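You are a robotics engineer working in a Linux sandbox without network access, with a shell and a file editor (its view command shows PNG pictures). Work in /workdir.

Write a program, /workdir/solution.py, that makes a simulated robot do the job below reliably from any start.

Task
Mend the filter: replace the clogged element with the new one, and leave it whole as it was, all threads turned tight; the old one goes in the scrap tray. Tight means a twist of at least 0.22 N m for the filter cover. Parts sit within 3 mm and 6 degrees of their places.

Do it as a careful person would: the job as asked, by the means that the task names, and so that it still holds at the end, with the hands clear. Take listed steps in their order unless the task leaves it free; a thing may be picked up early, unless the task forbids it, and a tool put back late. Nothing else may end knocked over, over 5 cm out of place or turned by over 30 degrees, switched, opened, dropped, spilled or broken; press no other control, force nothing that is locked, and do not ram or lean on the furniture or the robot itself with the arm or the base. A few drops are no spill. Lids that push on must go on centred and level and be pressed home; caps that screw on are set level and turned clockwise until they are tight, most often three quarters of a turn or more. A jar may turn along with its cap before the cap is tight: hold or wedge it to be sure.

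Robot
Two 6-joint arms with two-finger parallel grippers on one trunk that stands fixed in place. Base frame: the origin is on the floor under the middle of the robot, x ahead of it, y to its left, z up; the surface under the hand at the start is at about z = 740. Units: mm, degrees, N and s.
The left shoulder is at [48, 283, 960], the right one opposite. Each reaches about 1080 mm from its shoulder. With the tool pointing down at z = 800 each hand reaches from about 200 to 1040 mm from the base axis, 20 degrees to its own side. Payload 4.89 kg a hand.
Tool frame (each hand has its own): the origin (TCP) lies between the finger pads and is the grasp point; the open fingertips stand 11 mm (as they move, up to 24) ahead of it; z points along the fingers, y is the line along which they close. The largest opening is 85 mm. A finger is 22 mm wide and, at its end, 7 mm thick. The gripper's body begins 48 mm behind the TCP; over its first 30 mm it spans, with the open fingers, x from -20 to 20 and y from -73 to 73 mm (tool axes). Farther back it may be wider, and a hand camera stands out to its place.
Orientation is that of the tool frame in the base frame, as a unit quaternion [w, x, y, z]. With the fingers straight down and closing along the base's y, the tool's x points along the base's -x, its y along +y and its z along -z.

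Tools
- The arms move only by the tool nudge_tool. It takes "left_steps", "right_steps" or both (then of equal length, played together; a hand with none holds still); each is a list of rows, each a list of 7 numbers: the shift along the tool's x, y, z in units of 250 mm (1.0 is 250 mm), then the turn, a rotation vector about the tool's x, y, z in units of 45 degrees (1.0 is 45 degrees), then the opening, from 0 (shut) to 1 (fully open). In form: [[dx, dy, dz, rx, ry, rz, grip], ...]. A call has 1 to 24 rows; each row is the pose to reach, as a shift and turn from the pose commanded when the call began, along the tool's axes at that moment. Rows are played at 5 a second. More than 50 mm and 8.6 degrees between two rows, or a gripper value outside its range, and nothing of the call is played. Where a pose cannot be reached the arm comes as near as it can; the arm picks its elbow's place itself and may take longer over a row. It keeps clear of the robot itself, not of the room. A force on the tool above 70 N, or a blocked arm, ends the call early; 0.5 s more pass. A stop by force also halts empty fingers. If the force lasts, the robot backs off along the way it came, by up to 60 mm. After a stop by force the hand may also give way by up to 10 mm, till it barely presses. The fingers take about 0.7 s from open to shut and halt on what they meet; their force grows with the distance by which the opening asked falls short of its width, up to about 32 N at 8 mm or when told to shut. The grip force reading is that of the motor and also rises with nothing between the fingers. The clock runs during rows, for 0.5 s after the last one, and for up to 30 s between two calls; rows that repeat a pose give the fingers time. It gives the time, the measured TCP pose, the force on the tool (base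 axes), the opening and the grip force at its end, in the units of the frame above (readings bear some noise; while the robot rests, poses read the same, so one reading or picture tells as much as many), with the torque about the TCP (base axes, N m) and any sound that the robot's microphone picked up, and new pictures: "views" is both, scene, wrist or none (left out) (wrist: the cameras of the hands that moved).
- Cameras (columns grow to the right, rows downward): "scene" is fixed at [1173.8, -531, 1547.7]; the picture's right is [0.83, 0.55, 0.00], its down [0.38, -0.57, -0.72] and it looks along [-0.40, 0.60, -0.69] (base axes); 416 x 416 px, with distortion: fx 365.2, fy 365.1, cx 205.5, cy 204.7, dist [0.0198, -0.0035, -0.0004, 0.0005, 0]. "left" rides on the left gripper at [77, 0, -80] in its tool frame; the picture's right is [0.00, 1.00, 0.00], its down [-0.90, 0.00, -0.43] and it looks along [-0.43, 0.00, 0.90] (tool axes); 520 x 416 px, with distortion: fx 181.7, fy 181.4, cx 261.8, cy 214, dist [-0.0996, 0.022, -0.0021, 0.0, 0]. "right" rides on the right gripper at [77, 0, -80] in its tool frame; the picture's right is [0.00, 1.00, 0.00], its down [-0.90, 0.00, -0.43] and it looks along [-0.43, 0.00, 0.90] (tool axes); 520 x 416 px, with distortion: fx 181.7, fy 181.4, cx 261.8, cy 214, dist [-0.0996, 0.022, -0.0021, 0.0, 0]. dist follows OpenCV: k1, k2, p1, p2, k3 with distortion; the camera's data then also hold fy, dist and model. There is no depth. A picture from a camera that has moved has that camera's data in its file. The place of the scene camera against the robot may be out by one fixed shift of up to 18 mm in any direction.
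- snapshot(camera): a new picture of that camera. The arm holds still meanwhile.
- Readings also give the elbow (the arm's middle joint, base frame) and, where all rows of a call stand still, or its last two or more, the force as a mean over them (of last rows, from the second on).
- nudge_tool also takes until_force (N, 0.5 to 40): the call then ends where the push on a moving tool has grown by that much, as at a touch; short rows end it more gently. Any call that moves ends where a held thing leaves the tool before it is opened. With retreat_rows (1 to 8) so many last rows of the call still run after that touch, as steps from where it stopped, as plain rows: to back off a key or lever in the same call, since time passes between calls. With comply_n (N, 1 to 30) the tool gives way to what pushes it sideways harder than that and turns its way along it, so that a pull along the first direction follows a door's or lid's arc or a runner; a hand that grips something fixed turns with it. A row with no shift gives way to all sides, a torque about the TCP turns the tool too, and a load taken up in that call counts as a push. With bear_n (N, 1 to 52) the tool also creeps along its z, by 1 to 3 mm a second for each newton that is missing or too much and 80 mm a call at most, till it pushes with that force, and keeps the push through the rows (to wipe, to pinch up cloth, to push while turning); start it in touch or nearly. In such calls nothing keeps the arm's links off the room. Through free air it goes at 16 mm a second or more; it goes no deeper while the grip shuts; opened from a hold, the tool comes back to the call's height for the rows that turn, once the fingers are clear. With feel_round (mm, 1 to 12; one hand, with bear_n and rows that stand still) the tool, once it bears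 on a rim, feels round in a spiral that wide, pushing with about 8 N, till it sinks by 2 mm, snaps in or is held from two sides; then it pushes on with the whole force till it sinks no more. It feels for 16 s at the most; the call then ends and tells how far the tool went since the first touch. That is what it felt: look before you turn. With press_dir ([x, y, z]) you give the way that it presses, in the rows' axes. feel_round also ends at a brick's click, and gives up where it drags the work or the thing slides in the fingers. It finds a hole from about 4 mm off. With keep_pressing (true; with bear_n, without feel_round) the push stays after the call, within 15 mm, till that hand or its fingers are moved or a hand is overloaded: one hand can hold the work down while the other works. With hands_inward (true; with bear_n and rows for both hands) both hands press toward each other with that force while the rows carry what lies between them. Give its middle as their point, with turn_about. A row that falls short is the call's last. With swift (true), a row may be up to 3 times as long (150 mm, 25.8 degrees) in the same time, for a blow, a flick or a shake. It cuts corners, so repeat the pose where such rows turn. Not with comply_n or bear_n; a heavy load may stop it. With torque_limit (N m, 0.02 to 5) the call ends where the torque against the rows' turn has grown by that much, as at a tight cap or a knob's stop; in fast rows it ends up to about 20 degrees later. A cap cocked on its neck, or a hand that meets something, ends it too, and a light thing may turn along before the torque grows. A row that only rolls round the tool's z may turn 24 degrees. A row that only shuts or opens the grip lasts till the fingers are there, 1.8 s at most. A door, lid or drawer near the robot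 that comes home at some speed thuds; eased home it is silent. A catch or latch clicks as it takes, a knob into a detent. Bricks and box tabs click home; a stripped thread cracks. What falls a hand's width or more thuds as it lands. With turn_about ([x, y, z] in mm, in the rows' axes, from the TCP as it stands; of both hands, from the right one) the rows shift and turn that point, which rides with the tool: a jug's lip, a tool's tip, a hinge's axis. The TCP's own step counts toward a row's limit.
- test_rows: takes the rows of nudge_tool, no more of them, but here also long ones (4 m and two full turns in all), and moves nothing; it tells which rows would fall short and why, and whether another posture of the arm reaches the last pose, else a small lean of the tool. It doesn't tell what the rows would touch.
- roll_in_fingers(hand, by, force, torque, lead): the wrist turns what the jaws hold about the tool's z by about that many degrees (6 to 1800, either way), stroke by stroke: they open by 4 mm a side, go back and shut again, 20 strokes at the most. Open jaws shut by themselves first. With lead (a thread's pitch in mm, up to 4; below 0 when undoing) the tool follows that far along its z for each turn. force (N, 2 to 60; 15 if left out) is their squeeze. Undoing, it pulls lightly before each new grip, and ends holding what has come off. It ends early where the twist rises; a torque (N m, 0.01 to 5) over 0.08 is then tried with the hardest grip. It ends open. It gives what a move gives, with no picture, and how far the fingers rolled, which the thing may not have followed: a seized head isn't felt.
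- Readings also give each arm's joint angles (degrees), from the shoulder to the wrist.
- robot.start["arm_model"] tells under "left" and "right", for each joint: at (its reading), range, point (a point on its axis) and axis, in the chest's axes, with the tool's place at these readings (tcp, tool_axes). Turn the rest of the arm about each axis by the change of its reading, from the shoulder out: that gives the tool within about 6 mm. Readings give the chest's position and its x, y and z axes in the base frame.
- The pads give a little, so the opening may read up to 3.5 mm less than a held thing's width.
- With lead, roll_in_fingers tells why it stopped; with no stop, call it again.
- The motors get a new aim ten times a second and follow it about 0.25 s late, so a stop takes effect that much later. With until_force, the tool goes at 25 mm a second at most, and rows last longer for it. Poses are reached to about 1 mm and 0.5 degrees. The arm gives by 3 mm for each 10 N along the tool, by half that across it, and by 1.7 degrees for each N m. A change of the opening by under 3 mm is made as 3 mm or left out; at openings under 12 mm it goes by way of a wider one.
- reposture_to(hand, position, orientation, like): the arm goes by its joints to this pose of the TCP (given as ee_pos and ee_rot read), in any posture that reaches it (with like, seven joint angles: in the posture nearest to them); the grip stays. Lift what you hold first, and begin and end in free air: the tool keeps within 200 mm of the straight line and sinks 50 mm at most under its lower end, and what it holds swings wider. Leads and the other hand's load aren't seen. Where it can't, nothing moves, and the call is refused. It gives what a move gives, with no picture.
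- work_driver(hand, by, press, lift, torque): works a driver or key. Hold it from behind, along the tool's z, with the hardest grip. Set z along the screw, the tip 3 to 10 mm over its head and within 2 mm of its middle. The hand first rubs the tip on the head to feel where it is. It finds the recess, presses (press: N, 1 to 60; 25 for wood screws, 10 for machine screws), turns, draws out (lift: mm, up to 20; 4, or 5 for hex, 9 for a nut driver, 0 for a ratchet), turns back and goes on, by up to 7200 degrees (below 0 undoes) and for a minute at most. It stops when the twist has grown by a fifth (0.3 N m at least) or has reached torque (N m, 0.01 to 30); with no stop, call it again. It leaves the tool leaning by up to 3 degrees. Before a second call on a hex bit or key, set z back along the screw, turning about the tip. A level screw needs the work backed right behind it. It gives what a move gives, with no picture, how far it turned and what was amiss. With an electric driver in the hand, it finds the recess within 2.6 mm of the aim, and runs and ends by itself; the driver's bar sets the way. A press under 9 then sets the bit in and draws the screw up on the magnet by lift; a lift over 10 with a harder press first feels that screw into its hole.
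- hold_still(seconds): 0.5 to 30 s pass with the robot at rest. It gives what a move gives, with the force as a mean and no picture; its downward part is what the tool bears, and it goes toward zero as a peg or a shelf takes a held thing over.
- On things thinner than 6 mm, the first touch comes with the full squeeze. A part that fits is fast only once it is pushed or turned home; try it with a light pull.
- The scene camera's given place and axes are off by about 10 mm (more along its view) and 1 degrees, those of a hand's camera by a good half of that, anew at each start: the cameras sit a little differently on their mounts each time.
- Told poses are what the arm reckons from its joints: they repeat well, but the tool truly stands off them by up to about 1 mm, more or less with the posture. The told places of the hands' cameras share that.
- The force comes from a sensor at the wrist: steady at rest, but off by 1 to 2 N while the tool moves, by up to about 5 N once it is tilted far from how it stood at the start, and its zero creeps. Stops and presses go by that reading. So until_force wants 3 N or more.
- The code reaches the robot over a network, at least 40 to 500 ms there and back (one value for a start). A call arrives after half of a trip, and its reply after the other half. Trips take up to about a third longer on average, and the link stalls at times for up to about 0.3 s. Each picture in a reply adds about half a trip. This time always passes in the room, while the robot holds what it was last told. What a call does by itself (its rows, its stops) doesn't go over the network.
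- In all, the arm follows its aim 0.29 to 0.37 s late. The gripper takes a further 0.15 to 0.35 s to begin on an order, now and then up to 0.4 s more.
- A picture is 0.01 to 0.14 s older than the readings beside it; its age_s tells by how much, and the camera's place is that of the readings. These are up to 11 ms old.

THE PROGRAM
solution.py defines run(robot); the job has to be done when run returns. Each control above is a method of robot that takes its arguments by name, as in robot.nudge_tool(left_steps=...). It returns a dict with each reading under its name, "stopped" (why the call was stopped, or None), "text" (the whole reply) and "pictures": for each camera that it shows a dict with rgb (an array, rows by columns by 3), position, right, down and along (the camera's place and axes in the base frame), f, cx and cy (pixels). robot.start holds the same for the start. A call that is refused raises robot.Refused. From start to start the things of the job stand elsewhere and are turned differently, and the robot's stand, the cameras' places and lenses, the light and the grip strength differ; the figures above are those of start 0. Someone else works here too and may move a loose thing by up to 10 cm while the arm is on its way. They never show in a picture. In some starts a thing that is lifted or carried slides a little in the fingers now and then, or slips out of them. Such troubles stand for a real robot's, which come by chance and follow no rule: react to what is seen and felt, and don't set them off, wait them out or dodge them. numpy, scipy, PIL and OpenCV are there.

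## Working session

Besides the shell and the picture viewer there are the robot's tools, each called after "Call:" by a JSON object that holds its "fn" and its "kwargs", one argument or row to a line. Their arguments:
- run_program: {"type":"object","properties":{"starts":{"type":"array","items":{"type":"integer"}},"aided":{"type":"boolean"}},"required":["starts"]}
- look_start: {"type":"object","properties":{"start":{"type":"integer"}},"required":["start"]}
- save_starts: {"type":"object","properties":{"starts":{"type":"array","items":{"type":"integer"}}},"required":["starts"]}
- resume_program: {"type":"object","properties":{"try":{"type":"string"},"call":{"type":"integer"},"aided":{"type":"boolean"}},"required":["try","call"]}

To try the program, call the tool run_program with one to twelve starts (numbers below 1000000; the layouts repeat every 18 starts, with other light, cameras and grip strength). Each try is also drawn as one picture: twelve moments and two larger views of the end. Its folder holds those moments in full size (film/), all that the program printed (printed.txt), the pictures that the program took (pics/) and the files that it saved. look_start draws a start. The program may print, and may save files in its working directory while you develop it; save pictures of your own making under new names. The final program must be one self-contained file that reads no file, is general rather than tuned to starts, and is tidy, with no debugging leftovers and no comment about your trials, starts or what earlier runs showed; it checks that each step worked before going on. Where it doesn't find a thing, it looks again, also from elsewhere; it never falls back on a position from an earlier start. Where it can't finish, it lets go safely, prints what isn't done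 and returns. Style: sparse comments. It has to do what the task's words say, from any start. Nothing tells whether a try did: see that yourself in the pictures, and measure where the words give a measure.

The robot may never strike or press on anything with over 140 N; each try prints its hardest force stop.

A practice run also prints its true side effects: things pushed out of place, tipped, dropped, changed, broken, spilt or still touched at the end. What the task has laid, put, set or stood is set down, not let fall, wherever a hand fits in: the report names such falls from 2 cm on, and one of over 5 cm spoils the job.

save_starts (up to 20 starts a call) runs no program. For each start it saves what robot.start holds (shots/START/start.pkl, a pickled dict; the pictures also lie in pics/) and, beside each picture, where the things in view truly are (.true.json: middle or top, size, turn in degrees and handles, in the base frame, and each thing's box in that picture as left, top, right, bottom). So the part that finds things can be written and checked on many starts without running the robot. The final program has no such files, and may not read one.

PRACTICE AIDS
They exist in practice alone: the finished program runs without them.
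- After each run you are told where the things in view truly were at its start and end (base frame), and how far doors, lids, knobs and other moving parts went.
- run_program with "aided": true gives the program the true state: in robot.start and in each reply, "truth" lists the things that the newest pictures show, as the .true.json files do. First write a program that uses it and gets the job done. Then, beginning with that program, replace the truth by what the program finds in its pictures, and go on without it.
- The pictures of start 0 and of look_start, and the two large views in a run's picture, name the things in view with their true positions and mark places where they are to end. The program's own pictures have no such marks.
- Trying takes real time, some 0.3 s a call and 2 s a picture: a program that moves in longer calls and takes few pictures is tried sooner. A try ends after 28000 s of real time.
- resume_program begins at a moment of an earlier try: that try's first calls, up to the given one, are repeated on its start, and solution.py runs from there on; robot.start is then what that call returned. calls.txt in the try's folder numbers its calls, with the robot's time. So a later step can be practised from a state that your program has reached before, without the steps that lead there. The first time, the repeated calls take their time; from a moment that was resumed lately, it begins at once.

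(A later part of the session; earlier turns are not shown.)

```bash
cd /workdir; cat dev/src/60_job.py
```

```text
# ---------------------------------------------------------------- the job

TIGHT = 0.31
STACK = ('old element', 'new element', 'valve', 'spring', 'cover')
SPIRAL = [np.zeros(3)] + [radius * direction(angle) for radius, angles in ((1.1, (0, 180, 90, 270)), (2.0, (0, 180, 60, 240, 120, 300)))
                          for angle in angles]


class Job(Eyes):
    def __init__(self, robot):
        super().__init__(robot)
        self.move = None
        self.shifts = dict.fromkeys(PARTS, 0)
        self.bumps = self.changes = self.vain_searches = 0
        self.flats = None        # a heading across two of the cover's flats
        self.screwed = True
        self.laid = set()        # parts set where they have to end,
        self.unchecked = set()   # and those of them that want a look
        self.wanted = STACK

    # ---- carrying

    def free_spots(self, name, near):
        """Bare places on the table in front of the leaflet, as rows of (x, y, cost), nearest first."""
        room, offsets = self.room, np.arange(-540.0, 541.0, 30.0)
        points = np.array([room['filter'].centre + [a, b, 5] for a in offsets for b in offsets])
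        points = points[(room.beyond_leaflet(points) < -40) & self.top.bare(points)]
        skip = (name, *room.riders(name))
        gap = np.minimum(room.gap(points, skip), room.gap(points + 25 * UP, skip)) - PARTS[name].radius
        gap[room.without(*skip).ground(points) > TABLE + 1] = 0
        if name in room and room[name].tilt < 4:
            gap[np.linalg.norm((points - room[name].centre)[:, :2], axis=1) < 70] = 0
        others = [np.linalg.norm(points - room[n].centre, axis=1) for n in PARTS if n in room and n not in skip]
        crowd = np.maximum(0, 120 - np.min(others + [np.full(len(points), 999.0)], 0))
        cost = 0.5 * np.linalg.norm(points[:, :2] - near[:2], axis=1) + 2 * np.maximum(0, 45 - gap) + crowd
        spots = np.column_stack([points[:, :2], cost])[gap > 18]
        return spots[np.argsort(spots[:, 2])]

    def ready_spots(self, name, spots):
        """Those spots from which the main hand can take the standing part with its fingers straight down."""
        part, hand = PARTS[name], self.main
        held = grasp(part, 0.0, 0.0, [(part.seat - part.floor, 0.0, 0.0)])
        spots = spots[np.linalg.norm(spots[:, :2] - hand.arm.base[:2], axis=1) < hand.arm.upper + hand.arm.fore + 80][:60]
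        centres = np.column_stack([spots[:, :2], np.full(len(spots), TABLE + part.half)])
        cost = np.min([comfort(hand, self.room, holding(held, centres, hand.facing(centres) + roll, 0.0), 50.0,
                               min(85.0, part.width + 26.0), skip=(name, *self.room.riders(name))) for roll in (-90, -45, 0, 45, 90)], 0)
        return np.column_stack([spots[:, :2], spots[:, 2] + cost])[np.isfinite(cost)]

    def plan(self, name, goals, hands=None, leans=LEANS, pose=None):
        if not len(goals.spots):
            return None
        riders = self.room.riders(name)
        seated = pose is None and self.room.on_filter(name) and self.room[name].tilt < 12
        return plan_move(self.room, name, pose or self.room[name], goals, hands or [self.main, self.other(self.main)],
                         leans[np.abs(leans) <= 20] if riders else leans, seated, riders, 20.0 * min(self.bumps + self.changes // 2, 4))

    def take(self, name, move):
        """Go over a part, look at it again, grip it and lift it."""
        hand, before, self.move = self.use(move.hand), self.room[name], move
        if hand.opening > move.opening + 3:
            hand.grip(move.opening)
        hand.go(raised(move.pick, move.hover))
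        if hand.opening < move.opening - 3:
            hand.grip(move.opening)
        pose, riders = self.inspect(hand, name), self.room.riders(name)
        shift = np.linalg.norm(pose.centre - before.centre)
        if shift > 6 or pose.axis @ before.axis < 0.99:
            self.unsure |= {name} if shift > 9 else set()
            raise Changed()
        yaw = move.pick[3] + wrap(heading(pose.axis) - heading(before.axis)) * (4 < pose.tilt < 176)
        pick = holding(move.held.moved([0, np.median(hand.middles or 0), 0]), pose.centre[None], [yaw], move.pick[4])[0]
        hand.settle(raised(pick, move.hover))
        self.room.forget(name)
        self.laid -= {name, *riders}
        if hand.follow([pick], 4.0, until_force=5):
            hand.bad_picks.append(pick)
            raise Bumped(f'the hand met something on the way down to the {name}')
        hand.settle(pick)
        hand.grip(0)
        if abs(hand.width - PARTS[name].width) > 4.5:
            raise Bumped(f'the fingers shut to {hand.width} mm on the {name}')
        self.note_grip(hand, name, pose, riders)
        if move.lift > 12 and hand.follow([raised(pick, 8.0)], 2.0, until_force=15):
            raise Bumped(f'the {name} is stuck')
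        hand.follow([hand.well_over(raised(pick, move.lift))], 12.0)

    def release(self, move):
        hand = move.hand
        load = {name: hand.in_room(pose) for name, pose in hand.load}
        name = hand.load[0][0]
        hand.grip(PARTS[name].loose)
        self.room.update(load)
        rest = at(load[name].centre, move.goals.ground + PARTS[name].height(move.goals.tilt))
        self.room.put(name, Pose(rest, direction(heading(load[name].axis), move.goals.tilt)))
        hand.rise(max(move.hover, 30.0))
        return set(load)

    def set_down(self, move):
        hand, name = move.hand, move.hand.load[0][0]
        hand.go(raised(move.place, move.goals.lift))
        if not any(hand.follow([raised(move.place, by)], step, until_force=3.5) for by, step in ((14.0, 3.0), (-12.0, 1.6))):
            raise Bumped(f'nothing under the {name}')
        if hand.pose[2] > move.place[2] + 20:
            raise Bumped(f'something under the {name}')
        return self.release(move)

    def way_up(self, name, spots, pose, steps):
        """The first of at most so many moves that leave a part standing."""
        part = PARTS[name]
        if steps == 1:
            return self.plan(name, Goals(spots[::max(1, len(spots) // 24)]), pose=pose)
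        now = pose or self.room[name]
        roomy = spots[self.room.gap(np.column_stack([spots[:, :2], np.full(len(spots), TABLE + 5)]), (name,)) > 75]
        for tilt in [t for t in part.rests[1:] if -100 < t - now.tilt < 25]:
            for spot, way in itertools.product(roomy[::max(1, len(roomy) // 14)], np.arange(0.0, 360.0 if tilt < 180 else 1.0, 45.0)):
                there = Pose(at(spot, TABLE + part.height(tilt)), direction(way, tilt))
                move = self.plan(name, Goals(spot, tilt=tilt, headings=np.array([way])), pose=pose)
                if move and self.way_up(name, spots, there, steps - 1):
                    return move
        return None

    def bring_near(self, name):
        """One move toward having a part stand on the table within easy reach of the main hand."""
        pose = self.room[name]
        move = self.plan(name, Goals(self.ready_spots(name, self.free_spots(name, self.room['filter'].centre))[:30]))
        spots = self.free_spots(name, pose.centre)[:200]
        if pose.tilt < 20:
            move = move or self.plan(name, Goals(self.ready_spots(name, spots)))
        either_end = pose.tilt > 45 and 180 not in PARTS[name].rests
        for steps, end in itertools.product((1, 2, 3), (1, -1) if either_end else (1,)):
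            if move is None:
                self.room[name] = Pose(pose.centre, end * pose.axis)
                move = self.way_up(name, spots, None, steps)
        self.shifts[name] += 1
        if self.shifts[name] > 20:
            raise Astray([name], 'cannot move')
        if move is None:
            return self.roll_out(name)
        self.take(name, move)
        self.set_down(move)
        if pose.tilt > 4:
            self.unsure.add(name)
        else:
            self.inspect(move.hand, name)

    def roll_out(self, name):
        """Stroke a part out of a place where the fingers cannot get round it."""
        stroke = plan_stroke(self.room, name, self.hands)
        if stroke is None:
            raise Astray([name], 'cannot reach')
        hand, start, end = stroke
        self.use(hand).grip(0)
        hand.go(raised(start, 25.0))
        self.unsure.add(name)
        hand.follow([raised(start, -8.0)], 1.2, until_force=3.5)
        hand.follow([hand.pose + end - start], 2.0, until_force=20)
        hand.rise(25.0)
        hand.grip(50.0)

    def scrap(self, name):
        tray, tilt = self.room['tray'], self.room[name].tilt
        offsets = np.array([(a, b, 0) for a in (-30, -15, 0, 15, 30) for b in (-12, 0, 12)], float)
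        spots = np.column_stack([tray.world(offsets)[:, :2], 2 * np.linalg.norm(offsets, axis=1)])
        if tilt < 45:
            goals = Goals(spots, TABLE + TRAY_FLOOR)
        else:
            goals = Goals(np.repeat(spots[4:11:3], 2, 0), TABLE + TRAY_FLOOR, 90.0, tray.yaw + np.tile([0.0, 180.0], 3))
        move = self.plan(name, goals)
        if self.room.in_place(name) and (move is None or self.bumps > 2):
            return self.lay({name})
        if move is None:
            return self.bring_near(name)
        self.take(name, move)
        move.hand.go(raised(move.place, goals.lift))
        view = self.look(move.hand)
        if not self.confirm([view], 'tray'):
            self.search(['tray'], [view])
        move.place[:2] += self.room['tray'].world(tray.local(at(move.spot, TABLE)))[:2] - move.spot[:2]
        self.lay(self.set_down(move))

    # ---- putting back

    def lay(self, names):
        self.laid |= names
        self.unchecked |= names

    def install(self, name):
        part, hand, room = PARTS[name], self.main, self.room
        under = {'valve': ('filter', 'new element'), 'spring': ('valve',)}.get(name, ('filter',))
        seat = at(np.mean([room[each].centre for each in under], 0), TABLE + part.seat)
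        goals = Goals(at(seat, 0), seat[2] - part.half, floor=TABLE + part.floor, lift=part.mouth + 5 - part.seat + part.half)
        move = self.plan(name, goals, [hand], np.zeros(1)) if room[name].tilt < 4 else None
        if move is None:
            return self.bring_near(name)
        self.take(name, move)
        hand.go(hand.well_over(raised(move.place, goals.lift)))
        self.insert(move, seat)
        if name == 'cover':
            self.screw_on()
        else:
            self.lay(self.release(move))

    def insert(self, move, seat):
        """Lower the held part to its seat. Where it catches on an edge, try a little to the sides."""
        hand, aim = move.hand, seat
        if hand.load[0][0] != 'spring':
            self.check_grip(hand)
        name, held = hand.load[0]

        def over(point, height):
            return raised(holding(held, point[None], move.place[3:4], -pitch(held))[0], height)

        hand.settle(over(aim, move.goals.lift))
        for catch in PARTS[name].catches:
            doubt = 3.0
            for offset in SPIRAL:
                point = aim + offset @ tool_axes(move.place).T
                hand.follow([over(point, catch + doubt)], 3.0, until_force=4)
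                if hand.pose[2] > over(point, catch + doubt + 3)[2]:
                    raise Bumped(f'something is in the way of the {name}')
                hand.settle(over(point, catch + doubt))
                if hand.sink(doubt + 1.7):
                    aim = point
                    break
                catch, doubt = hand.pose[2] - over(point, 0.0)[2], 2.0
                hand.follow([over(point, catch + doubt)])
            else:
                raise Bumped(f'the {name} does not go in')
        hand.follow([over(aim, -6.0)], 1.0, until_force=3.5)
        if hand.pose[2] > over(aim, 4.0)[2]:
            raise Bumped(f'the {name} does not go home')

    def check(self):
        """Look at what has been laid uppermost on the filter, or else in the tray."""
        name = max(self.unchecked, key=STACK.index)
        under = {name} if name == 'old element' else set(STACK[1:STACK.index(name) + 1])
        name = 'valve' if name in self.room.riders('valve') else name
        views = self.close_views(name, 2, None if name == 'old element' else [self.main])
        if not views:
            raise NoWay(f'no view of the {name}')
        self.unchecked -= {name, *self.room.riders(name)}
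        if name == 'old element':
            self.confirm(views, 'tray')
        if self.confirm(views, name, 3.0 * (name != 'old element')) and 'tray' in self.room and self.room.in_place(name):
            self.unchecked -= under

    # ---- the thread

    def grip_cover(self, roll):
        """Grip the cover on the filter across two flats, with the wrist rolled about so far. Gives force and twist before."""
        hand, centre = self.use(self.main), self.room.seat('cover', -THREAD / 2).centre
        yaw = hand.facing(centre) + roll
        pose = np.array([*centre + tip_reach(58) * UP, yaw + (self.flats - yaw + 15) % 30 - 15, 0.0])
        if hand.opening < 85:
            hand.grip(85.0)
        if np.linalg.norm(hand.pose[:3] - pose[:3]) > 15:
            hand.go(raised(pose, 45.0))
            if hand.follow([pose], 5.0, until_force=7):
                raise Bumped('a finger met the cover')
        elif abs(hand.pose[3] - pose[3]) > 2:
            hand.roll(hand.pose[3] - pose[3], step=23.0)
        hand.settle(pose)
        rest = hand.feel()
        hand.grip(0)
        if abs(hand.width - 58.5) > 4:
            raise Bumped(f'the fingers shut to {hand.width} mm on the cover')
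        if np.hypot(*(hand.feel()[0] - rest[0])[:2]) > 25:
            raise Bumped('the cover is not midway between the fingers')
        return rest

    def turn_cover(self, angle, **options):
        """Clockwise by this angle, following the thread. Gives the angle made and whether the twist ended it."""
        hand, start, stopped = self.main, self.main.pose[3], False
        for share in np.diff(np.linspace(0, angle, 1 + int(np.ceil(abs(angle) / 190)))):
            stopped = stopped or hand.roll(share, share / 360 * PITCH, **options)
        self.flats += hand.pose[3] - start
        return start - hand.pose[3], stopped

    def comes_free(self, rest):
        hand, before = self.main, self.main.pose[2]
        hand.play([[0, 0, -z, 0, 0, 0] for z in (1, 2, 3, 3, 3)])
        free = hand.pose[2] - before > 2 and hand.feel()[0][2] - rest[0][2] > -3
        hand.play([[0, 0, z, 0, 0, 0] for z in (1, 2, 3)])
        return free

    def unscrew(self):
        for _ in range(10):
            rest = self.grip_cover(-135.0)
            self.turn_cover(-270.0)
            if self.comes_free(rest):
                self.main.grip(85.0)
                self.room['cover'], self.screwed = self.room.seat('cover'), False
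                return
        raise Failed('the cover does not come off')

    def pull_tight(self, rest):
        for _ in range(14):
            self.turn_cover(2.5)
            if self.main.feel()[1][2] - rest[1][2] > TIGHT:
                return True
        return False

    def screw_on(self):
        hand, turned = self.main, 0.0
        hand.load, self.flats, self.screwed = [], hand.pose[3], True
        self.room['cover'] = self.room.seat('cover')
        while turned < 1900:
            rest = self.grip_cover(135.0)
            if turned < 300:
                hand.play([[0, 0, 0.8, 0, 0, 0], [0, 0, 1.5, 0, 0, 0]])
            angle, stopped = self.turn_cover(255.0, torque_limit=0.2)
            turned += max(angle, 30.0)
            if stopped and self.pull_tight(rest):
                hand.grip(85.0)
                hand.rise(45.0)
                self.room['cover'] = self.room.seat('cover', -min(THREAD, turned / 360 * PITCH))
                return self.lay({'cover'} | self.laid & {'old element'})
        raise Bumped('the cover does not get tight')

    # ---- mishaps

    def put_aside(self, hand):
        """Set what the hand holds down on the table, upright if that can be done."""
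        (name, held), move = hand.load[0], self.move
        part, centre = PARTS[name], hand.in_room(held).centre
        if np.linalg.norm((centre - self.room['filter'].centre)[:2]) < 30:
            clear = hand.well_over(raised(hand.pose, TABLE + part.mouth + 5 + part.half - centre[2]))
            if clear[2] > hand.pose[2] and hand.follow([clear], 3.0, until_force=20):
                raise Bumped(f'the {name} is stuck')
        spots = self.free_spots(name, centre)[:60]
        for tilt, sign in itertools.product(part.rests, (1, -1)):
            lean, move.goals = wrap(-pitch(held) - sign * tilt), Goals(spots, tilt=tilt)
            if len(spots) and LEANS.min() - 3 <= lean <= LEANS.max() + 3:
                _, places, costs = placings(hand, self.room, name, held, move.goals, lean, ())
                if np.isfinite(costs).any():
                    move.place = places[np.argmin(costs + 0.2 * np.abs(places[:, 3] - hand.pose[3]))]
                    self.set_down(move)
                    return self.unsure.add(name)
        raise Bumped(f'no place for the {name}')

    def let_go(self, hand):
        """Lower whatever is still between the fingers until it bears on something, open them and draw back."""
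        hand.load = []
        hand.feel()
        if hand.opening == 0 and hand.width > 8:
            with contextlib.suppress(Bumped):
                hand.follow([raised(hand.pose, min(0.0, TABLE + 22 - hand.pose[2]))], 2.0, until_force=4)
        if hand.opening == 0:
            hand.grip(min(85.0, max(hand.width + 18, 50.0)))
        hand.draw_back(15.0)

    def find(self, lost):
        """Look for what is lost. A small part that does not show may be inside the cover, which is then stood up or moved."""
        hand, cover = self.active, self.room.get('cover')
        hand.draw_back(0.0)
        views = itertools.chain([self.look(hand)], self.scan(hand.tool.centre, 230.0, lowest=LOW + 30))
        may_hide = set(lost) <= {'valve', 'spring'} and not self.screwed and self.vain_searches < 2
        try:
            self.search(lost, itertools.islice(views, 9 if may_hide and cover.tilt > 4 else None))
        except Astray:
            if not may_hide:
                raise
            self.vain_searches += cover.tilt <= 4
            if 'cover' in self.room:
                self.bring_near('cover')

    def recover(self, trouble):
        hand = self.active
        self.unchecked = set(self.laid)
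        while self.unsure:
            self.room.forget(self.unsure.pop())
        if hand.load and not isinstance(trouble, Dropped):
            with contextlib.suppress(Bumped, Dropped):
                return self.put_aside(hand)
        self.let_go(hand)

    # ---- the order of work

    def next_part(self):
        """The first part that is not yet where it has to end. What was laid on top of it has to come off again."""
        self.laid = {name for name in self.laid if self.room.in_place(name)}
        name = next((name for name in self.wanted if name not in self.laid), None)
        if name in STACK[1:]:
            self.laid &= set(STACK[:STACK.index(name)])
        self.unchecked &= self.laid
        return name

    def step(self):
        """Do the next thing. Gives False when nothing is left."""
        room = self.room
        lost = [name for name in ('tray', 'cover', *self.wanted[:-1]) if name not in room]
        if self.flats is None:
            self.survey()
            self.flats = float(room['filter'].yaw)
        elif lost:
            self.find(lost)
        elif self.unsure:
            self.make_sure()
        else:
            name = self.next_part()
            in_way = [each for each in STACK[:0:-1] if each not in self.laid and room.on_filter(each) and each not in room.riders('valve')]
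            if self.screwed and 'cover' not in self.laid:
                self.unscrew()
            elif in_way:
                self.bring_near(in_way[0])
            elif self.unchecked:
                self.check()
            elif name == 'old element':
                self.scrap(name)
            elif name:
                self.install(name)
            else:
                return False
        return True

    def mend(self):
        self.get_ready()
        for _ in range(100):
            try:
                if not self.step():
                    return
            except Changed:
                self.changes += 1
            except (Bumped, Dropped) as trouble:
                self.bumps += isinstance(trouble, Bumped)
                if self.bumps > 10:
                    raise
                self.recover(trouble)
            except Astray as trouble:
                # The filter can still be made whole when only the old element has got away.
                inside = 'old element' in self.room and self.room.on_filter('old element')
                if trouble.names != ['old element'] or inside:
                    raise
                self.wanted = STACK[1:]
                self.laid.discard('old element')
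                self.unsure.discard('old element')
        raise Failed('too many mishaps')

    def withdraw(self):
        for hand in (self.active, self.other(self.active)):
            with contextlib.suppress(Bumped, Failed):
                hand.go(hand.home)


def run(robot):
    job, why = Job(robot), 'the old element has got away'
    try:
        job.mend()
    except Exception as trouble:
        why = trouble
        if job.active.opening == 0:
            with contextlib.suppress(Bumped, Failed):
                job.recover(trouble)
    job.withdraw()
    missing = [name for name in STACK if name not in job.laid]
    if missing:
        print(f'Not done ({why}). Not in place: the ' + ', the '.join(missing) + '.')
```

```bash
cd /workdir; cat dev/src/50_eyes.py dev/cont.py dev/which_cont.py dev/trace.py dev/after.sh
```

```text
# ---------------------------------------------------------------- looking round

HIGH = 1110.0    # the hands keep this high until they know what stands on the table


class Eyes:
    """The two hands, and what their cameras tell of the room."""

    def __init__(self, robot):
        self.robot, self.reply = robot, robot.start
        self.room, self.top = Room(), Top()
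        self.hands = [Hand(self, side) for side in SIDES]
        self.main = self.active = self.hands[0]
        self.first_views = []
        self.unsure = set()    # parts seen from afar only

    def other(self, hand):
        return self.hands[1 - self.hands.index(hand)]

    def use(self, hand):
        idle = self.other(hand)
        if np.abs(idle.pose - idle.home).max() > 20:
            idle.go(idle.home)
        self.active = hand
        return hand

    def look(self, hand):
        hand.feel()
        view = View(self.robot.snapshot(camera=hand.side)['pictures'][hand.side], hand.mount, self.top, hand.tool, hand.width)
        self.top.see(view)
        if not hand.load:
            self.review(view)
        return view

    def review(self, view):
        """Break off the step if a loose thing has plainly left its place."""
        known = len(self.room)
        for name in ('tray', *PARTS):
            if name in self.room and name not in self.unsure | {'spring'} and not self.room.on_filter(name):
                quality, shown = evidence([view], self.room, name, self.room[name])
                if quality < -0.2 and shown > 0.3:
                    self.room.forget(name)
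        if len(self.room) < known:
            raise Changed()

    def circle(self, point, distance, count, hands=None, **limits):
        """Yield views of a point from so many sides."""
        plans = [(*vantages(hand, self.room, point, distance, count, **limits), hand) for hand in hands or self.hands]
        _, poses, hand = min(plans, key=lambda plan: plan[0] + 40 * count * (plan[2] is not self.active))
        poses.sort(key=lambda pose: pose[3], reverse=bool(hand.pose[3] > hand.facing(point)))
        for pose in poses:
            try:
                self.use(hand).go(pose)
            except NoWay:
                continue
            yield self.look(hand)

    def close_views(self, name, count, hands=None):
        pose, riders = self.room[name], self.room.riders(name)
        top = pose.centre + (PARTS[name].height(180 - pose.tilt) + 14 * len(riders)) * UP
        return list(self.circle(top, 30.0, count, hands, skip=(name, *riders)))

    def scan(self, near, distance, **limits):
        """Yield views of the whole table, from one place outward."""
        points = np.array([at(near[:2] + offset, TABLE) for offset in itertools.product(np.arange(-720, 721, 240), repeat=2)])
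        points = points[self.top.holds(points, 30)]
        for point in points[np.argsort(np.linalg.norm(points - near, axis=1))]:
            yield from self.circle(point, distance, 2, **limits)

    def search(self, names, views):
        for view in views:
            for name in names:
                pose = None if name in self.room else spot(view, self.room, name)
                if pose is not None:
                    self.room[name] = pose
                    self.unsure |= {name} & set(PARTS)
            self.make_sure()
            if all(name in self.room for name in names):
                return
        raise Astray([name for name in names if name not in self.room], 'cannot find')

    def make_sure(self):
        for name in sorted(PARTS, key=lambda each: -PARTS[each].size):
            if name in self.unsure and name in self.room:
                self.examine(name)
        self.unsure.clear()

    def examine(self, name):
        """Find out how a part lies, or that it is not there: first from a safe height, then from close by."""
        near = self.room[name].centre
        views = list(self.circle(near, 130.0, 2, skip=(name, *self.room.riders(name)), lowest=LOW + 30))
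        self.room.forget(name)
        self.unsure &= set(self.room)
        if views:
            self.room[name] = locate(views, self.room.without(*self.unsure), name, near)
            self.unsure.add(name)
            views, near = self.close_views(name, 3), self.room[name].centre
            self.unsure.discard(name)
        if not views:
            return self.room.forget(name)
        pose = self.room[name] = study(views, self.room.without(*self.unsure), name, near)
        spring = None if 'spring' in self.unsure else self.room.get('spring')
        if name == 'valve' and (spring is None or np.linalg.norm(spring.centre - pose.centre) < 30):
            trial = Room(self.room, valve=Pose(pose.centre), spring=riding(Pose(pose.centre)))
            trial.put(name, track(views, trial, name, 2.0))
            if min(evidence(views, trial, each, trial[each])[0] for each in ('valve', 'spring')) > 0.33:
                self.room.update(trial)
                self.unsure.discard('spring')
        if not borne_out(views, self.room, name, self.room[name]):
            self.room.forget(name)

    def confirm(self, views, name, rise=0.0):
        """Follow a thing and what rides on it in the views, and forget what they do not bear out."""
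        if name in self.room:
            self.room.put(name, track(views, self.room, name, rise))
            for each in (name, *self.room.riders(name)):
                if each in self.room and not borne_out(views, self.room, each, self.room[each]):
                    self.room.forget(each)
        return name in self.room

    def inspect(self, hand, name):
        """Look at a part from where the hand is."""
        known = len(self.room)
        self.confirm([self.look(hand)], name)
        if len(self.room) < known:
            raise Changed()
        return self.room[name]

    def calibrate(self, hand):
        """Find how a hand's camera sits, and just where the filter stands."""
        self.room['cover'] = self.room.seat('cover', -THREAD)
        for sides in (3, 4, 5):
            views = list(self.circle(self.room['filter'].centre + 150 * UP, 170.0, 1, [hand])) + self.close_views('cover', sides, [hand])
            if align(views, self.room, hand.mount):
                return views
        raise Failed('cannot make out the filter')

    def overview(self):
        return self.scan(self.top.cells[self.top.inward > 0].mean(0), HIGH - TABLE, lowest=HIGH - 1)

    def get_ready(self):
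        """Find the tall things that the arms have to keep clear of."""
        views, pictures = self.first_views, self.robot.start['pictures']
        views += [View(pictures[hand.side], hand.mount, self.top, hand.tool, hand.width) for hand in self.hands]
        for hand, view in zip(self.hands, views):
            self.top.see(view)
            hand.follow([np.array([*hand.pose[:2], HIGH, 0, 0])])
        if find_carton(views) is None:
            for hand in self.hands:
                hand.follow([hand.home])
                views.append(self.look(hand))
        for further in itertools.chain([[]], ([view] for view in self.overview())):
            views += further
            found = {'leaflet': find_leaflet(views), 'carton': find_carton(views)}
            self.room.update({name: pose for name, pose in found.items() if pose is not None})
            if 'leaflet' in self.room:
                return
        raise Astray(['leaflet'], 'cannot find')

    def survey(self):
        self.search(['filter'], self.overview())
        self.main = min(self.hands, key=lambda hand: np.linalg.norm((hand.arm.base - self.room['filter'].centre)[:2]))
        views = self.calibrate(self.other(self.main)) + self.calibrate(self.main)
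        self.room['leaflet'] = rest_near(self.first_views + views, self.room, 'leaflet', self.room['leaflet'].centre, 20.0)[0][1]
        for name in ('tray', 'new element'):
            self.search([name], itertools.chain(views[::-1], self.scan(self.room['filter'].centre, 250.0)))
        self.room.update({name: self.room.seat(name) for name in ('old element', 'valve', 'spring')})

    def note_grip(self, hand, name, pose, riders):
        """The jaws have centred a part that stood at this pose: see where their middle truly is."""
        flat, pose = np.array([1.0, 0.0, 1.0]), hand.in_hand(pose)
        hand.hold(name, Pose(pose.centre * flat, pose.axis * flat), riders)
        if name != 'spring':
            room = Room(self.room, **{each: hand.in_room(held) for each, held in hand.load})
            seen = sharpen([self.look(hand)], room, name, [1.2, 1.5, 5, 0, 4, 0], frame=hand.axes)[0]
            hand.middles.append(np.clip(hand.in_hand(seen).centre[1], -1.5, 1.5))
        hand.hold(name, hand.load[0][1].moved([0, np.median(hand.middles or 0), 0]), riders)

    def check_grip(self, hand):
        """Look whether the held part has moved in the fingers. A short, straight slide is allowed for."""
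        (name, held), riders = hand.load[0], [rider for rider, _ in hand.load[1:]]
        slides, swings = np.array(list(itertools.product(np.r_[0.0:6.0, 6:37:2], (0, 5, -5, 10, -10, 16, -16, 24, -24)))).T
        turns = Rotation.from_rotvec(np.outer(swings, [0, 1, 0]), degrees=True)
        centres, axes = turns.apply(held.centre) - np.outer(slides, hand.axes[2]), turns.apply(held.axis)
        view, thing = self.look(hand), THINGS['laden' if riders else name]
        patch = Patch(view, self.room, hand.tool.world(centres.mean(0)), thing.size + 25, 12000)
        scores, areas = patch.score(thing, Pose(hand.tool.world(centres), axes @ hand.axes.T))
        best, slight = np.argmax(scores), np.argmax(np.where((swings == 0) & (slides <= 6), scores, -np.inf))
        if scores[best] - scores[0] > 0.15 * areas[0] and (slides[best] > 6 or abs(swings[best]) > 5):
            hand.hold(name, Pose(centres[best], axes[best]), riders)
            raise Bumped(f'the {name} has slid in the fingers')
        if slides[slight] > 2:
            hand.hold(name, Pose(centres[slight], axes[slight]), riders)


def run(robot):
    D = pickle.load(open('/workdir/runs/%s/log.pkl' % RUN, 'rb'))
    now = robot.start
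    class R:
        start = D['start']
        def __getattr__(s, k): return getattr(robot, k)
    job = Job(R()); job.reply = now
    for h in job.hands: job.top.see(View(D['start']['pictures'][h.side], h.mount, job.top))
    for e in D['log'][:UPTO + 1]:
        h = job.hands[SIDES.index(e['cam'])]; h.mount[:] = e['mount']
        job.top.see(View(e['pic'], h.mount, job.top))
    e = D['log'][UPTO]
    for n, (c, f, y) in e['room'].items(): job.room[n] = Pose(c, UP, y); job.room[n].frame = f
    job.main = min(job.hands, key=lambda h: np.linalg.norm((h.arm.base - job.room['filter'].centre)[:2]))
    job.active = job.hands[SIDES.index(e['cam'])]
    for h in job.hands: h.opening = 85.0 if h.width > 82 else h.width
    job.flats, job.screwed = 0.0, False
    job.laid = set(LAID); job.unchecked = set(LAID)
    job.get_ready = lambda: None
    try:
        job.mend()
    except Exception as trouble:
        print('FAILED', repr(trouble))
    job.withdraw()
    print('laid', job.laid, [l.split('!!')[1][:60] for l in LINES if '!!' in l][:12])
    open('trace.txt', 'w').write('\n'.join(LINES) + '\n')
    pickle.dump(dict(start=D['start'], log=LOG), open('log.pkl', 'wb'))
RUN, UPTO, LAID = '041_start135', 23, ()


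import pickle, time, traceback
np.set_printoptions(precision=1, suppress=True, linewidth=200)
TRUE = {'cover': 'filter cover', 'valve': 'bypass valve', 'spring': 'hold-down spring', 'old element': 'clogged element', 'new element': 'new element', 'tray': 'scrap tray'}
QUIET = ('grip_cover', 'turn_cover', 'sink', 'confirm', 'note_grip', 'check_grip')
LOG, LINES, TRUTH, STACKED = [], [], {}, []
def say(*a): LINES.append('%5.0f ' % JOB.reply['t'] + '  ' * len(STACKED) + ' '.join(map(str, a)))
def show(p): return 'None' if p is None else f'{p.centre} t{p.tilt:.0f}' + (f' h{heading(p.axis):.0f}' if 1 < p.tilt < 179 else '')
def off(n, p=None):
    p = p or JOB.room.get(n); t = TRUTH.get(TRUE.get(n))
    if p is None or t is None or 'centre' not in t: return f'{n}: {show(p)}' + (f' true {t.get("centre")} t{t.get("tilt")}' if t else '')
    return f'{n}: {show(p)} off {p.centre - t["centre"]} true t{t["tilt"]}'
def traced(cls, name, after=None):
    f = getattr(cls, name)
    def g(self, *a, **k):
        label = name + ' ' + ' '.join(str(x) for x in a if isinstance(x, (str, Exception)) or isinstance(x, list) and x and isinstance(x[0], str))
        for x in a:
            if isinstance(x, Move): label += f' {x.hand.side} pick {x.pick} place {x.place} tilt {x.goals.tilt} cost {x.cost:.0f}'
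        if not (after and name in QUIET): say(label)
        STACKED.append(label.strip())
        try:
            r = f(self, *a, **k)
            if after: say((label + ': ') * (name in QUIET) + after(self, r, *a))
            return r
        except Exception as e:
            if not getattr(e, 'said', 0): say('!!', type(e).__name__, e, self.active.pose if hasattr(self, 'active') else ''); e.said = 1
            raise
        finally: STACKED.pop()
    setattr(cls, name, g)
def grip_line(s, r, hand, *a):
    n, p = hand.load[0]; t = TRUTH.get(TRUE[n])
    return f'held {p.centre} pitch {np.degrees(np.arctan2(p.axis[0], -p.axis[2])):.1f} w {hand.width}' + (f' true {hand.tool.local(np.array(t["centre"]))} t{t["tilt"]}' if t else '')
for n in ('unscrew', 'bring_near', 'scrap', 'install', 'take', 'insert', 'screw_on', 'recover', 'put_aside', 'let_go', 'search', 'set_down', 'roll_out'): traced(Job, n)
traced(Job, 'examine', lambda s, r, n: off(n) + (' | ' + off('spring') if n == 'valve' else ''))
traced(Job, 'confirm', lambda s, r, v, n, *a: off(n) + ' q %.2f %.2f' % (evidence(v, s.room, n, s.room[n]) if n in s.room else (0, 0)) + (' rider %.2f' % evidence(v, s.room, 'spring', s.room['spring'])[0] if s.room.riders(n) else ''))
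traced(Job, 'calibrate', lambda s, r, h: f'{h.side} mount {h.mount} yaw {s.room["filter"].yaw:.1f} ' + off('cover') + f' leaflet {s.room["leaflet"].centre} {s.room["leaflet"].yaw:.0f}')
traced(Job, 'survey', lambda s, r: f'leaflet {s.room["leaflet"].centre} {s.room["leaflet"].yaw:.0f} true ' + (str(np.array(TRUTH['leaflet']['centre']) - 96.5 * direction(TRUTH['leaflet']['yaw'] + 90.)) + str(TRUTH['leaflet']['yaw']) if 'leaflet' in TRUTH else '') + ' ' + off('tray'))
traced(Job, 'grip_cover', lambda s, r, *a: f'w {s.main.width} force {s.main.read("mean force") - r[0]} at {s.main.pose}'); traced(Job, 'turn_cover', lambda s, r, *a: f'{r[0]:.0f} {r[1]} f {s.main.read("wrist_force")} T {s.main.read("ft_torque")[2]:.2f}'); traced(Job, 'check'); traced(Job, 'note_grip', grip_line); traced(Job, 'check_grip', grip_line)
traced(Job, 'pull_tight', lambda s, r, rest: f'{r} twist {s.main.read("ft_torque")[2] - rest[1][2]:.2f}')
traced(Hand, 'sink', lambda s, r, d: f'{r} at {s.pose} f {s.read("mean force")}')
_spot = spot
def spot(view, room, name):
    p = _spot(view, room, name); say('spot', off(name, p) if p else name + ' none', '%.2f %.2f' % evidence([view], room, name, p) if p else ''); return p
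def look(self, hand):
    hand.feel()
    r = self.robot.snapshot(camera=hand.side)
    T = {t['name']: t for t in r.get('truth', [])}; TRUTH.update(T)
    LOG.append(dict(tag='/'.join(s.split(' pick')[0] for s in STACKED), cam=hand.side, pic=r['pictures'][hand.side], truth=T, mount=hand.mount.copy(), t=self.reply['t'],
                    reply={k: v for k, v in self.reply.items() if k not in ('pictures', 'truth', 'text')},
                    room={n: (p.centre, p.frame, p.yaw) for n, p in self.room.items()}, load=[(n, p.centre, p.axis) for n, p in hand.load]))
    say('look #%d' % (len(LOG) - 1), hand.side, hand.pose)
    view = View(r['pictures'][hand.side], hand.mount, self.top, hand.tool, hand.width)
    self.top.see(view)
    if not hand.load: self.review(view)
    return view
Job.look = look
_init = Job.__init__
def init(self, robot):
    global JOB
    JOB = self; _init(self, robot)
Job.__init__ = init
_mend = Job.mend
def mend(self):
    try: _mend(self)
    except (Failed, Bumped): raise
    except Exception: LINES.append(traceback.format_exc()); print(LINES[-1][-400:]); raise
Job.mend = mend
_run = run
def run(robot):
    t0 = time.process_time()
    try: _run(robot)
    except Exception: LINES.append(traceback.format_exc()); print(LINES[-1][-300:])
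    finally:
        open('trace.txt', 'w').write('\n'.join(LINES) + '\n')
        pickle.dump(dict(start=dict(robot.start), log=LOG), open('log.pkl', 'wb'))
        print('pics', len(LOG), 'cpu %.0f' % (time.process_time() - t0), [l.split('!!')[1][:60] for l in LINES if '!!' in l][:8])
#!/bin/bash
# lines of a trace from the first trouble on, up to the cover's install
f=/workdir/runs/$1/trace.txt
awk '/!!/{on=1} on{print} /screw_on/{if(on) exit}' $f | grep -v 'look #\|grip_cover\|turn_cover\|set_down\|  insert \|sink : True\|confirm tray\|confirm old' | cut -c1-150 | head -${2:-60}
```

Call:
{"fn": "resume_program", "kwargs": {
  "try": "041_start135",
  "call": 142,
  "aided": true
}}

```text
start 135: the program ran to its end; ended at 1560 s after 642 calls; force stops 0; side effects: none; picture: runs/045_start135/film.png
truly, at the start (base frame, mm): new element middle [804.0, 163.0, 780.0], turned 162.0 degrees; filter cover middle [820.0, -40.0, 848.0], turned 90.0 degrees; scrap tray top [810.0, -290.0, 744.0], turned 92.0 degrees; leaflet middle [567.0, -87.0, 873.0], turned 80.0 degrees; wipes carton middle [480.0, 430.0, 795.0], turned 84.0 degrees; scrap tray middle [810.0, -290.0, 756.0], turned 92.0 degrees
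truly, at the end (base frame, mm): 
FAILED Bumped('the right hand fell short')
laid {'new element', 'old element', 'valve'} [' Astray cannot find the spring [770.6 167.7 961.8  31.2  14.', ' Dropped  [ 864.9 -115.9  907.5   13.1    0.3]', ' Changed  [355.1 361.  808.   14.8  -0.2]', ' Bumped the left hand met something [655.6 879.3 791.1 -62.5', ' Bumped the right hand fell short [263.9 289.5 790.9 -31.1  ', ' Bumped the right hand fell short [263.9 289.5 790.9 -31.1  ', ' Bumped the right hand fell short [263.9 289.5 790.9 -31.1  ', ' Bumped the right hand fell short [263.9 289.5 790.9 -31.1  ', ' Bumped the right hand fell short [263.9 289.5 790.9 -31.1  ', ' Bumped the right hand fell short [263.9 289.5 790.9 -31.1  ', ' Bumped the right hand fell short [263.9 289.5 790.9 -31.1  ', ' Bumped the right hand fell short [263.9 289.5 790.9 -31.1  ']
```

```bash
cd /workdir; cat dev/src/45_view.py
```

```text
# ---------------------------------------------------------------- pictures

# How each material looks beside the table's wood: redness, blueness and log brightness, then their spreads.
LOOKS = {
    'wood': ((0.02, -0.02, -0.2), (0.05, 0.07, 0.5)),
    'red': ((1.1, 0.07, -0.4), (0.3, 0.1, 0.45)),
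    'blue': ((-0.36, 1.0, -0.1), (0.1, 0.25, 0.5)),
    'brass': ((0.1, -0.25, -0.2), (0.2, 0.2, 0.5)),
    'steel': ((-0.14, 0.29, 0.15), (0.08, 0.08, 0.45)),
    'metal': ((-0.18, 0.26, -0.15), (0.08, 0.11, 0.35)),
    'black': ((-0.12, 0.27, -0.65), (0.08, 0.1, 0.45)),
    'flank': ((0.02, 0.09, -1.3), (0.07, 0.08, 0.35)),
    'paper': ((0.03, -0.47, -0.65), (0.1, 0.14, 0.5)),
    'sludge': ((0.04, 0.02, -1.5), (0.1, 0.13, 0.5)),
    'hole': ((0.0, -0.05, -1.8), (0.15, 0.3, 0.55)),
    'wire': ((-0.12, 0.24, -0.25), (0.07, 0.1, 0.55)),
    'print': ((-0.14, 0.27, 0.65), (0.06, 0.06, 0.3)),
    'any': ((0.0, 0.1, -0.3), (0.4, 0.4, 1.0)),
}
LOOK = {name: index for index, name in enumerate(LOOKS)}


def gripper_shape(width):
    tip, half = tip_reach(width), width / 2
    solids = [block((-38, 38), (-42, 42), (-150, -57), 'any')]
    for side in (1, -1):
        for profile, thick in (([(half - 0.5, tip - 42), (half + 15, tip - 42), (half + 9, tip + 1.5), (half - 0.5, tip + 1.5)], 12.5),
                               ([(5, -75), (76, -75), (76, -55), (half + 26, tip - 34), (half - 3, tip - 34)], 20)):
            solids.append(Prism((np.array(profile) * [side, 1])[::side], -thick, thick, 'any'))
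    return Thing(solids)


def contours(mask, breadth):
    broad = cv2.morphologyEx(mask, cv2.MORPH_OPEN, np.ones((breadth, breadth)))
    return cv2.findContours(broad, cv2.RETR_EXTERNAL, cv2.CHAIN_APPROX_SIMPLE)[0]


class Top:
    """The table's top as a grid of 10 mm cells: where wood was seen, and how far in from its rim each cell is."""

    def __init__(self):
        self.cells = np.stack(np.meshgrid(np.arange(100.0, 1500, 10), np.arange(-1000.0, 1000, 10), TABLE, indexing='ij'), -1)[:, :, 0]
        self.wood = np.zeros(self.cells.shape[:2], np.uint8)
        self.inward = np.full(self.wood.shape, 1e3)

    def see(self, view):
        pixels, steep = view.pixels(self.cells), unit(view.eye - self.cells)[..., 2] > 0.4
        wood = view.inside(pixels) & steep & (sample(view.wood.astype(np.float32), pixels) > 0.5)
        self.wood |= cv2.medianBlur(wood.astype(np.uint8), 3)
        pieces = contours(cv2.drawContours(np.zeros_like(self.wood), contours(self.wood, 5), -1, 1, cv2.FILLED), 19)
        pieces = [piece for piece in pieces if cv2.contourArea(piece) > 0.25 * max(map(cv2.contourArea, pieces))]
        if pieces:
            hull = cv2.fillConvexPoly(np.zeros_like(self.wood), cv2.convexHull(np.vstack(pieces)), 1)
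            self.inward = 10 * cv2.distanceTransform(hull, cv2.DIST_L2, 3)

    def cell(self, points):
        index = np.clip(np.round((points[..., :2] - self.cells[0, 0, :2]) / 10), 0, np.array(self.wood.shape) - 1).astype(int)
        return index[..., 0], index[..., 1]

    def holds(self, points, margin=0.0):
        return self.inward[self.cell(points)] > margin

    def bare(self, points):
        return (cv2.blur(self.wood.astype(np.float32), (7, 7))[self.cell(points)] > 0.85) & self.holds(points, 120)


class View:
    """A picture with its camera. The mount is the camera's shift and turn from where it is told to be."""

    def __init__(self, picture, mount, top, tool=None, width=85.0):
        self.picture, self.mount, self.top, self.tool, self.gripper = picture, mount, top, tool, gripper_shape(width)
        self.told = np.column_stack([picture[key] for key in ('right', 'down', 'along')])
        self.focal, self.middle = np.array([picture['f'], picture.get('fy', picture['f'])]), np.array([picture['cx'], picture['cy']])
        self.dist = np.array(picture.get('dist', np.zeros(5)), float)
        rgb = np.asarray(picture['rgb'], np.float32)
        self.shape = np.array(rgb.shape[1::-1])
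        self.beside_wood = rgb / self.wood_colour(rgb)
        soft = cv2.GaussianBlur(self.beside_wood, (0, 0), 0.9)
        level = soft.mean(2) + 0.06
        tints = (soft[..., ::2] - soft[..., 1:2]) / level[..., None]
        self.wood = (np.abs(tints).max(2) < 0.11) & (level > 0.42)
        wood = self.wood.astype(np.float32)
        light = (cv2.GaussianBlur(level * wood, (0, 0), 22) + 0.05) / (cv2.GaussianBlur(wood, (0, 0), 22) + 0.05)
        self.tones = np.dstack([tints, np.log(level / light)])

    def wood_colour(self, rgb):
        """The commonest of the browner colours where the view meets the middle of the table."""
        pixels = pixel_grid(self, (0, 0), self.shape * [1, 0.65], 3).reshape(-1, 2)
        rays = self.rays(pixels)
        places = self.eye + rays * (TABLE - self.eye[2]) / np.minimum(rays[:, 2:], -1e-3)
        middle = (np.abs(places[:, :2] - [780, 0]) < [350, 480]).all(1)
        colours = cv2.blur(rgb, (3, 3))[pixels[:, 1], pixels[:, 0]][middle | (middle.sum() < 1500)] + 1
        colours = colours[(colours[:, 0] < 2 * colours[:, 1]) & (colours[:, 1] > 0.5 * np.median(colours[:, 1]))]
        blue = colours[:, 2] / colours[:, 1]
        colours = colours[np.abs(blue - np.percentile(blue, 20)) < 0.06]
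        return (np.median(colours / colours[:, 1:2], 0) * np.median(colours[:, 1])).astype(np.float32)

    @property
    def eye(self):
        return self.picture['position'] + self.told @ self.mount[:3]

    @property
    def axes(self):
        return self.told @ cv2.Rodrigues(np.radians(self.mount[3:]))[0]

    def pixels(self, points):
        seen = (points - self.eye) @ self.axes
        flat = np.clip(seen[..., :2] / np.maximum(seen[..., 2:], 1e-3), -3, 3)
        k1, k2, p1, p2, k3 = self.dist
        r2 = (flat * flat).sum(-1, keepdims=True)
        bent = flat * (1 + r2 * (k1 + r2 * (k2 + r2 * k3)) + 2 * (flat @ [p2, p1])[..., None]) + r2 * [p2, p1]
        return bent * self.focal + self.middle

    def rays(self, pixels):
        lens = np.array([[self.focal[0], 0, self.middle[0]], [0, self.focal[1], self.middle[1]], [0, 0, 1]])
        flat = cv2.undistortPointsIter(np.reshape(pixels, (-1, 1, 2)).astype(float), lens, self.dist, None, None, (1, 20, 0))[:, 0]
        return unit(np.column_stack([flat, np.ones(len(flat))]) @ self.axes.T)

    def inside(self, pixels, margin=0):
        return ((pixels >= margin) & (pixels <= self.shape - 1 - margin)).all(-1)

    def behind(self, room, rays):
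        """Depth and look of what the rays meet among the table, the known things and the gripper."""
        depth = (TABLE - self.eye[2]) / np.minimum(rays[:, 2], -1e-3)
        look = np.where(self.top.holds(self.eye + rays * depth[:, None], 55), LOOK['wood'], LOOK['any'])
        shapes = [(THINGS[name], pose) for name, pose in room.items()] + [(self.gripper, self.tool)] * (self.tool is not None)
        for thing, pose in shapes:
            close = np.flatnonzero(np.linalg.norm(np.cross(rays, pose.centre - self.eye), axis=1) < thing.size)
            if len(close):
                near, its = thing.cast(pose.local(self.eye), rays[close] @ pose.frame)
                first = near < depth[close]
                depth[close[first]], look[close[first]] = near[first], its[first]
        return depth, look

    def gains(self, pixels, known):
        """For each pixel and look, from -1 to 1: how much better that look explains it than the known one."""
        means, spreads = np.array(list(LOOKS.values())).transpose(1, 0, 2)
        tones = self.tones[pixels[:, 1], pixels[:, 0], None]
        fits = np.maximum(-0.5 * (((tones - means) / spreads) ** 2).sum(2) - np.log(spreads).sum(1), -1.0)
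        # The cover's flanks are like its top where the light falls on them.
        fits[:, LOOK['flank']] = np.maximum(fits[:, LOOK['flank']], fits[:, LOOK['black']])
        # Nothing counts in favour off the table, nor in front of the leaflet with its pictures of the parts.
        gains = np.where(known[:, None] >= LOOK['print'], np.minimum(fits - fits.max(1, keepdims=True) + 2, 0),
                         fits - fits[np.arange(len(known)), known, None])
        # Bare steel may mirror anything, so little counts against it, and nothing in front of the tray.
        worst = np.where(np.arange(len(LOOKS)) == LOOK['steel'], -0.3 * (known[:, None] != LOOK['metal']), -1.0)
        return np.clip(gains / 3, worst, 1) * (np.arange(len(LOOKS)) != LOOK['any'])


def pixel_grid(view, low, high, step):
    low, high = np.maximum(low, 0), np.minimum(high, view.shape - 1)
    return np.stack(np.meshgrid(*(np.arange(a, b, step) for a, b in zip(low, high))), -1).round().astype(int)


def sample(image, pixels):
    grid = np.asarray(pixels, np.float32)
    return cv2.remap(image, grid[..., 0], grid[..., 1], cv2.INTER_LINEAR, borderMode=cv2.BORDER_REPLICATE)


def outline(view, room, name, reach):
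    """Seen points of a thing's outline in its own frame, their normals in the picture, and where along these an edge lies."""
    pose = room[name]
    points, runs = (np.vstack(both) for both in zip(*(solid.edges(pose.local(view.eye)) for solid in THINGS[name].sharp)))
    world = pose.world(points)
    pixels = view.pixels(world)
    normals = unit((view.pixels(pose.world(points + 0.1 * runs)) - pixels)[:, ::-1] * [1, -1])
    distance = np.linalg.norm(world - view.eye, axis=1)
    seen = view.inside(pixels, reach + 2) & (view.behind(room, unit(world - view.eye))[0] > distance - 0.3)
    if seen.sum() < 6:
        return np.zeros((0, 3)), np.zeros((0, 2)), np.zeros(0)
    points, pixels, normals, distance = points[seen], pixels[seen], normals[seen], distance[seen]
    # An edge is of use where the model has different looks on its two sides, and the fingers are on neither.
    (near_a, look_a), (near_b, look_b) = (view.behind(room, view.rays(pixels + side * normals)) for side in (-0.15, 0.15))
    useful = (look_a != look_b) & (look_a != LOOK['any']) & (look_b != LOOK['any'])
    steps = np.arange(-reach - 1, reach + 1.1, 0.25)
    lines = pixels[:, None] + steps[:, None] * normals[:, None]
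    soft = cv2.GaussianBlur(view.beside_wood, (0, 0), 0.6)
    colours = np.mean([sample(soft, lines + side * normals[:, None, ::-1] * [1, -1]) for side in (-1, 0, 1)], 0)
    change = colours[:, 4:] - colours[:, :-4]
    change = np.linalg.norm(change - 0.7 * change.mean(2, keepdims=True), axis=2)
    steps = steps[2:-2]
    peaks = (change[:, 1:-1] >= change[:, :-2]) & (change[:, 1:-1] > change[:, 2:])
    best = 1 + np.argmax(peaks * change[:, 1:-1] * np.exp(-0.5 * (steps[1:-1] / (0.7 * reach)) ** 2), 1)
    a, b, c = (change[np.arange(len(best)), best + k] for k in (-1, 0, 1))
    found = steps[best] + 0.25 * np.clip(0.5 * (a - c) / np.minimum(a - 2 * b + c, -1e-9), -1, 1)
    useful &= (b >= a) & (b >= c) & (b > 0.025)
    return points[useful], normals[useful], ((pixels * normals).sum(1) + found)[useful]


def fit_edges(views, room, names, apply, spreads, reaches=(5, 3, 2, 1.5)):
    """Find the values with which apply lays the things' outlines on the edges in the views. Gives them and the edges' misses."""
    values, spreads = np.zeros(len(spreads)), np.array(spreads, float)
    for reach in reaches:
        apply(values)
        found = [(view, name, *outline(view, room, name, reach)) for view in views for name in names]

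        def misses(trial):
            apply(trial)
            return np.concatenate([(view.pixels(room[name].world(points)) * normals).sum(1) - edge
                                   for view, name, points, normals, edge in found])

        for _ in range(4):
            now = misses(values)
            slopes = np.column_stack([(misses(values + 1e-2 * step) - now) / 1e-2 for step in np.eye(len(values))])
            weighted = slopes.T / (1 + (now / (0.25 * reach)) ** 2)
            values = values - np.linalg.solve(weighted @ slopes + np.diag(4 / spreads ** 2), weighted @ now + 4 * values / spreads ** 2)
    return values, misses(values)
```

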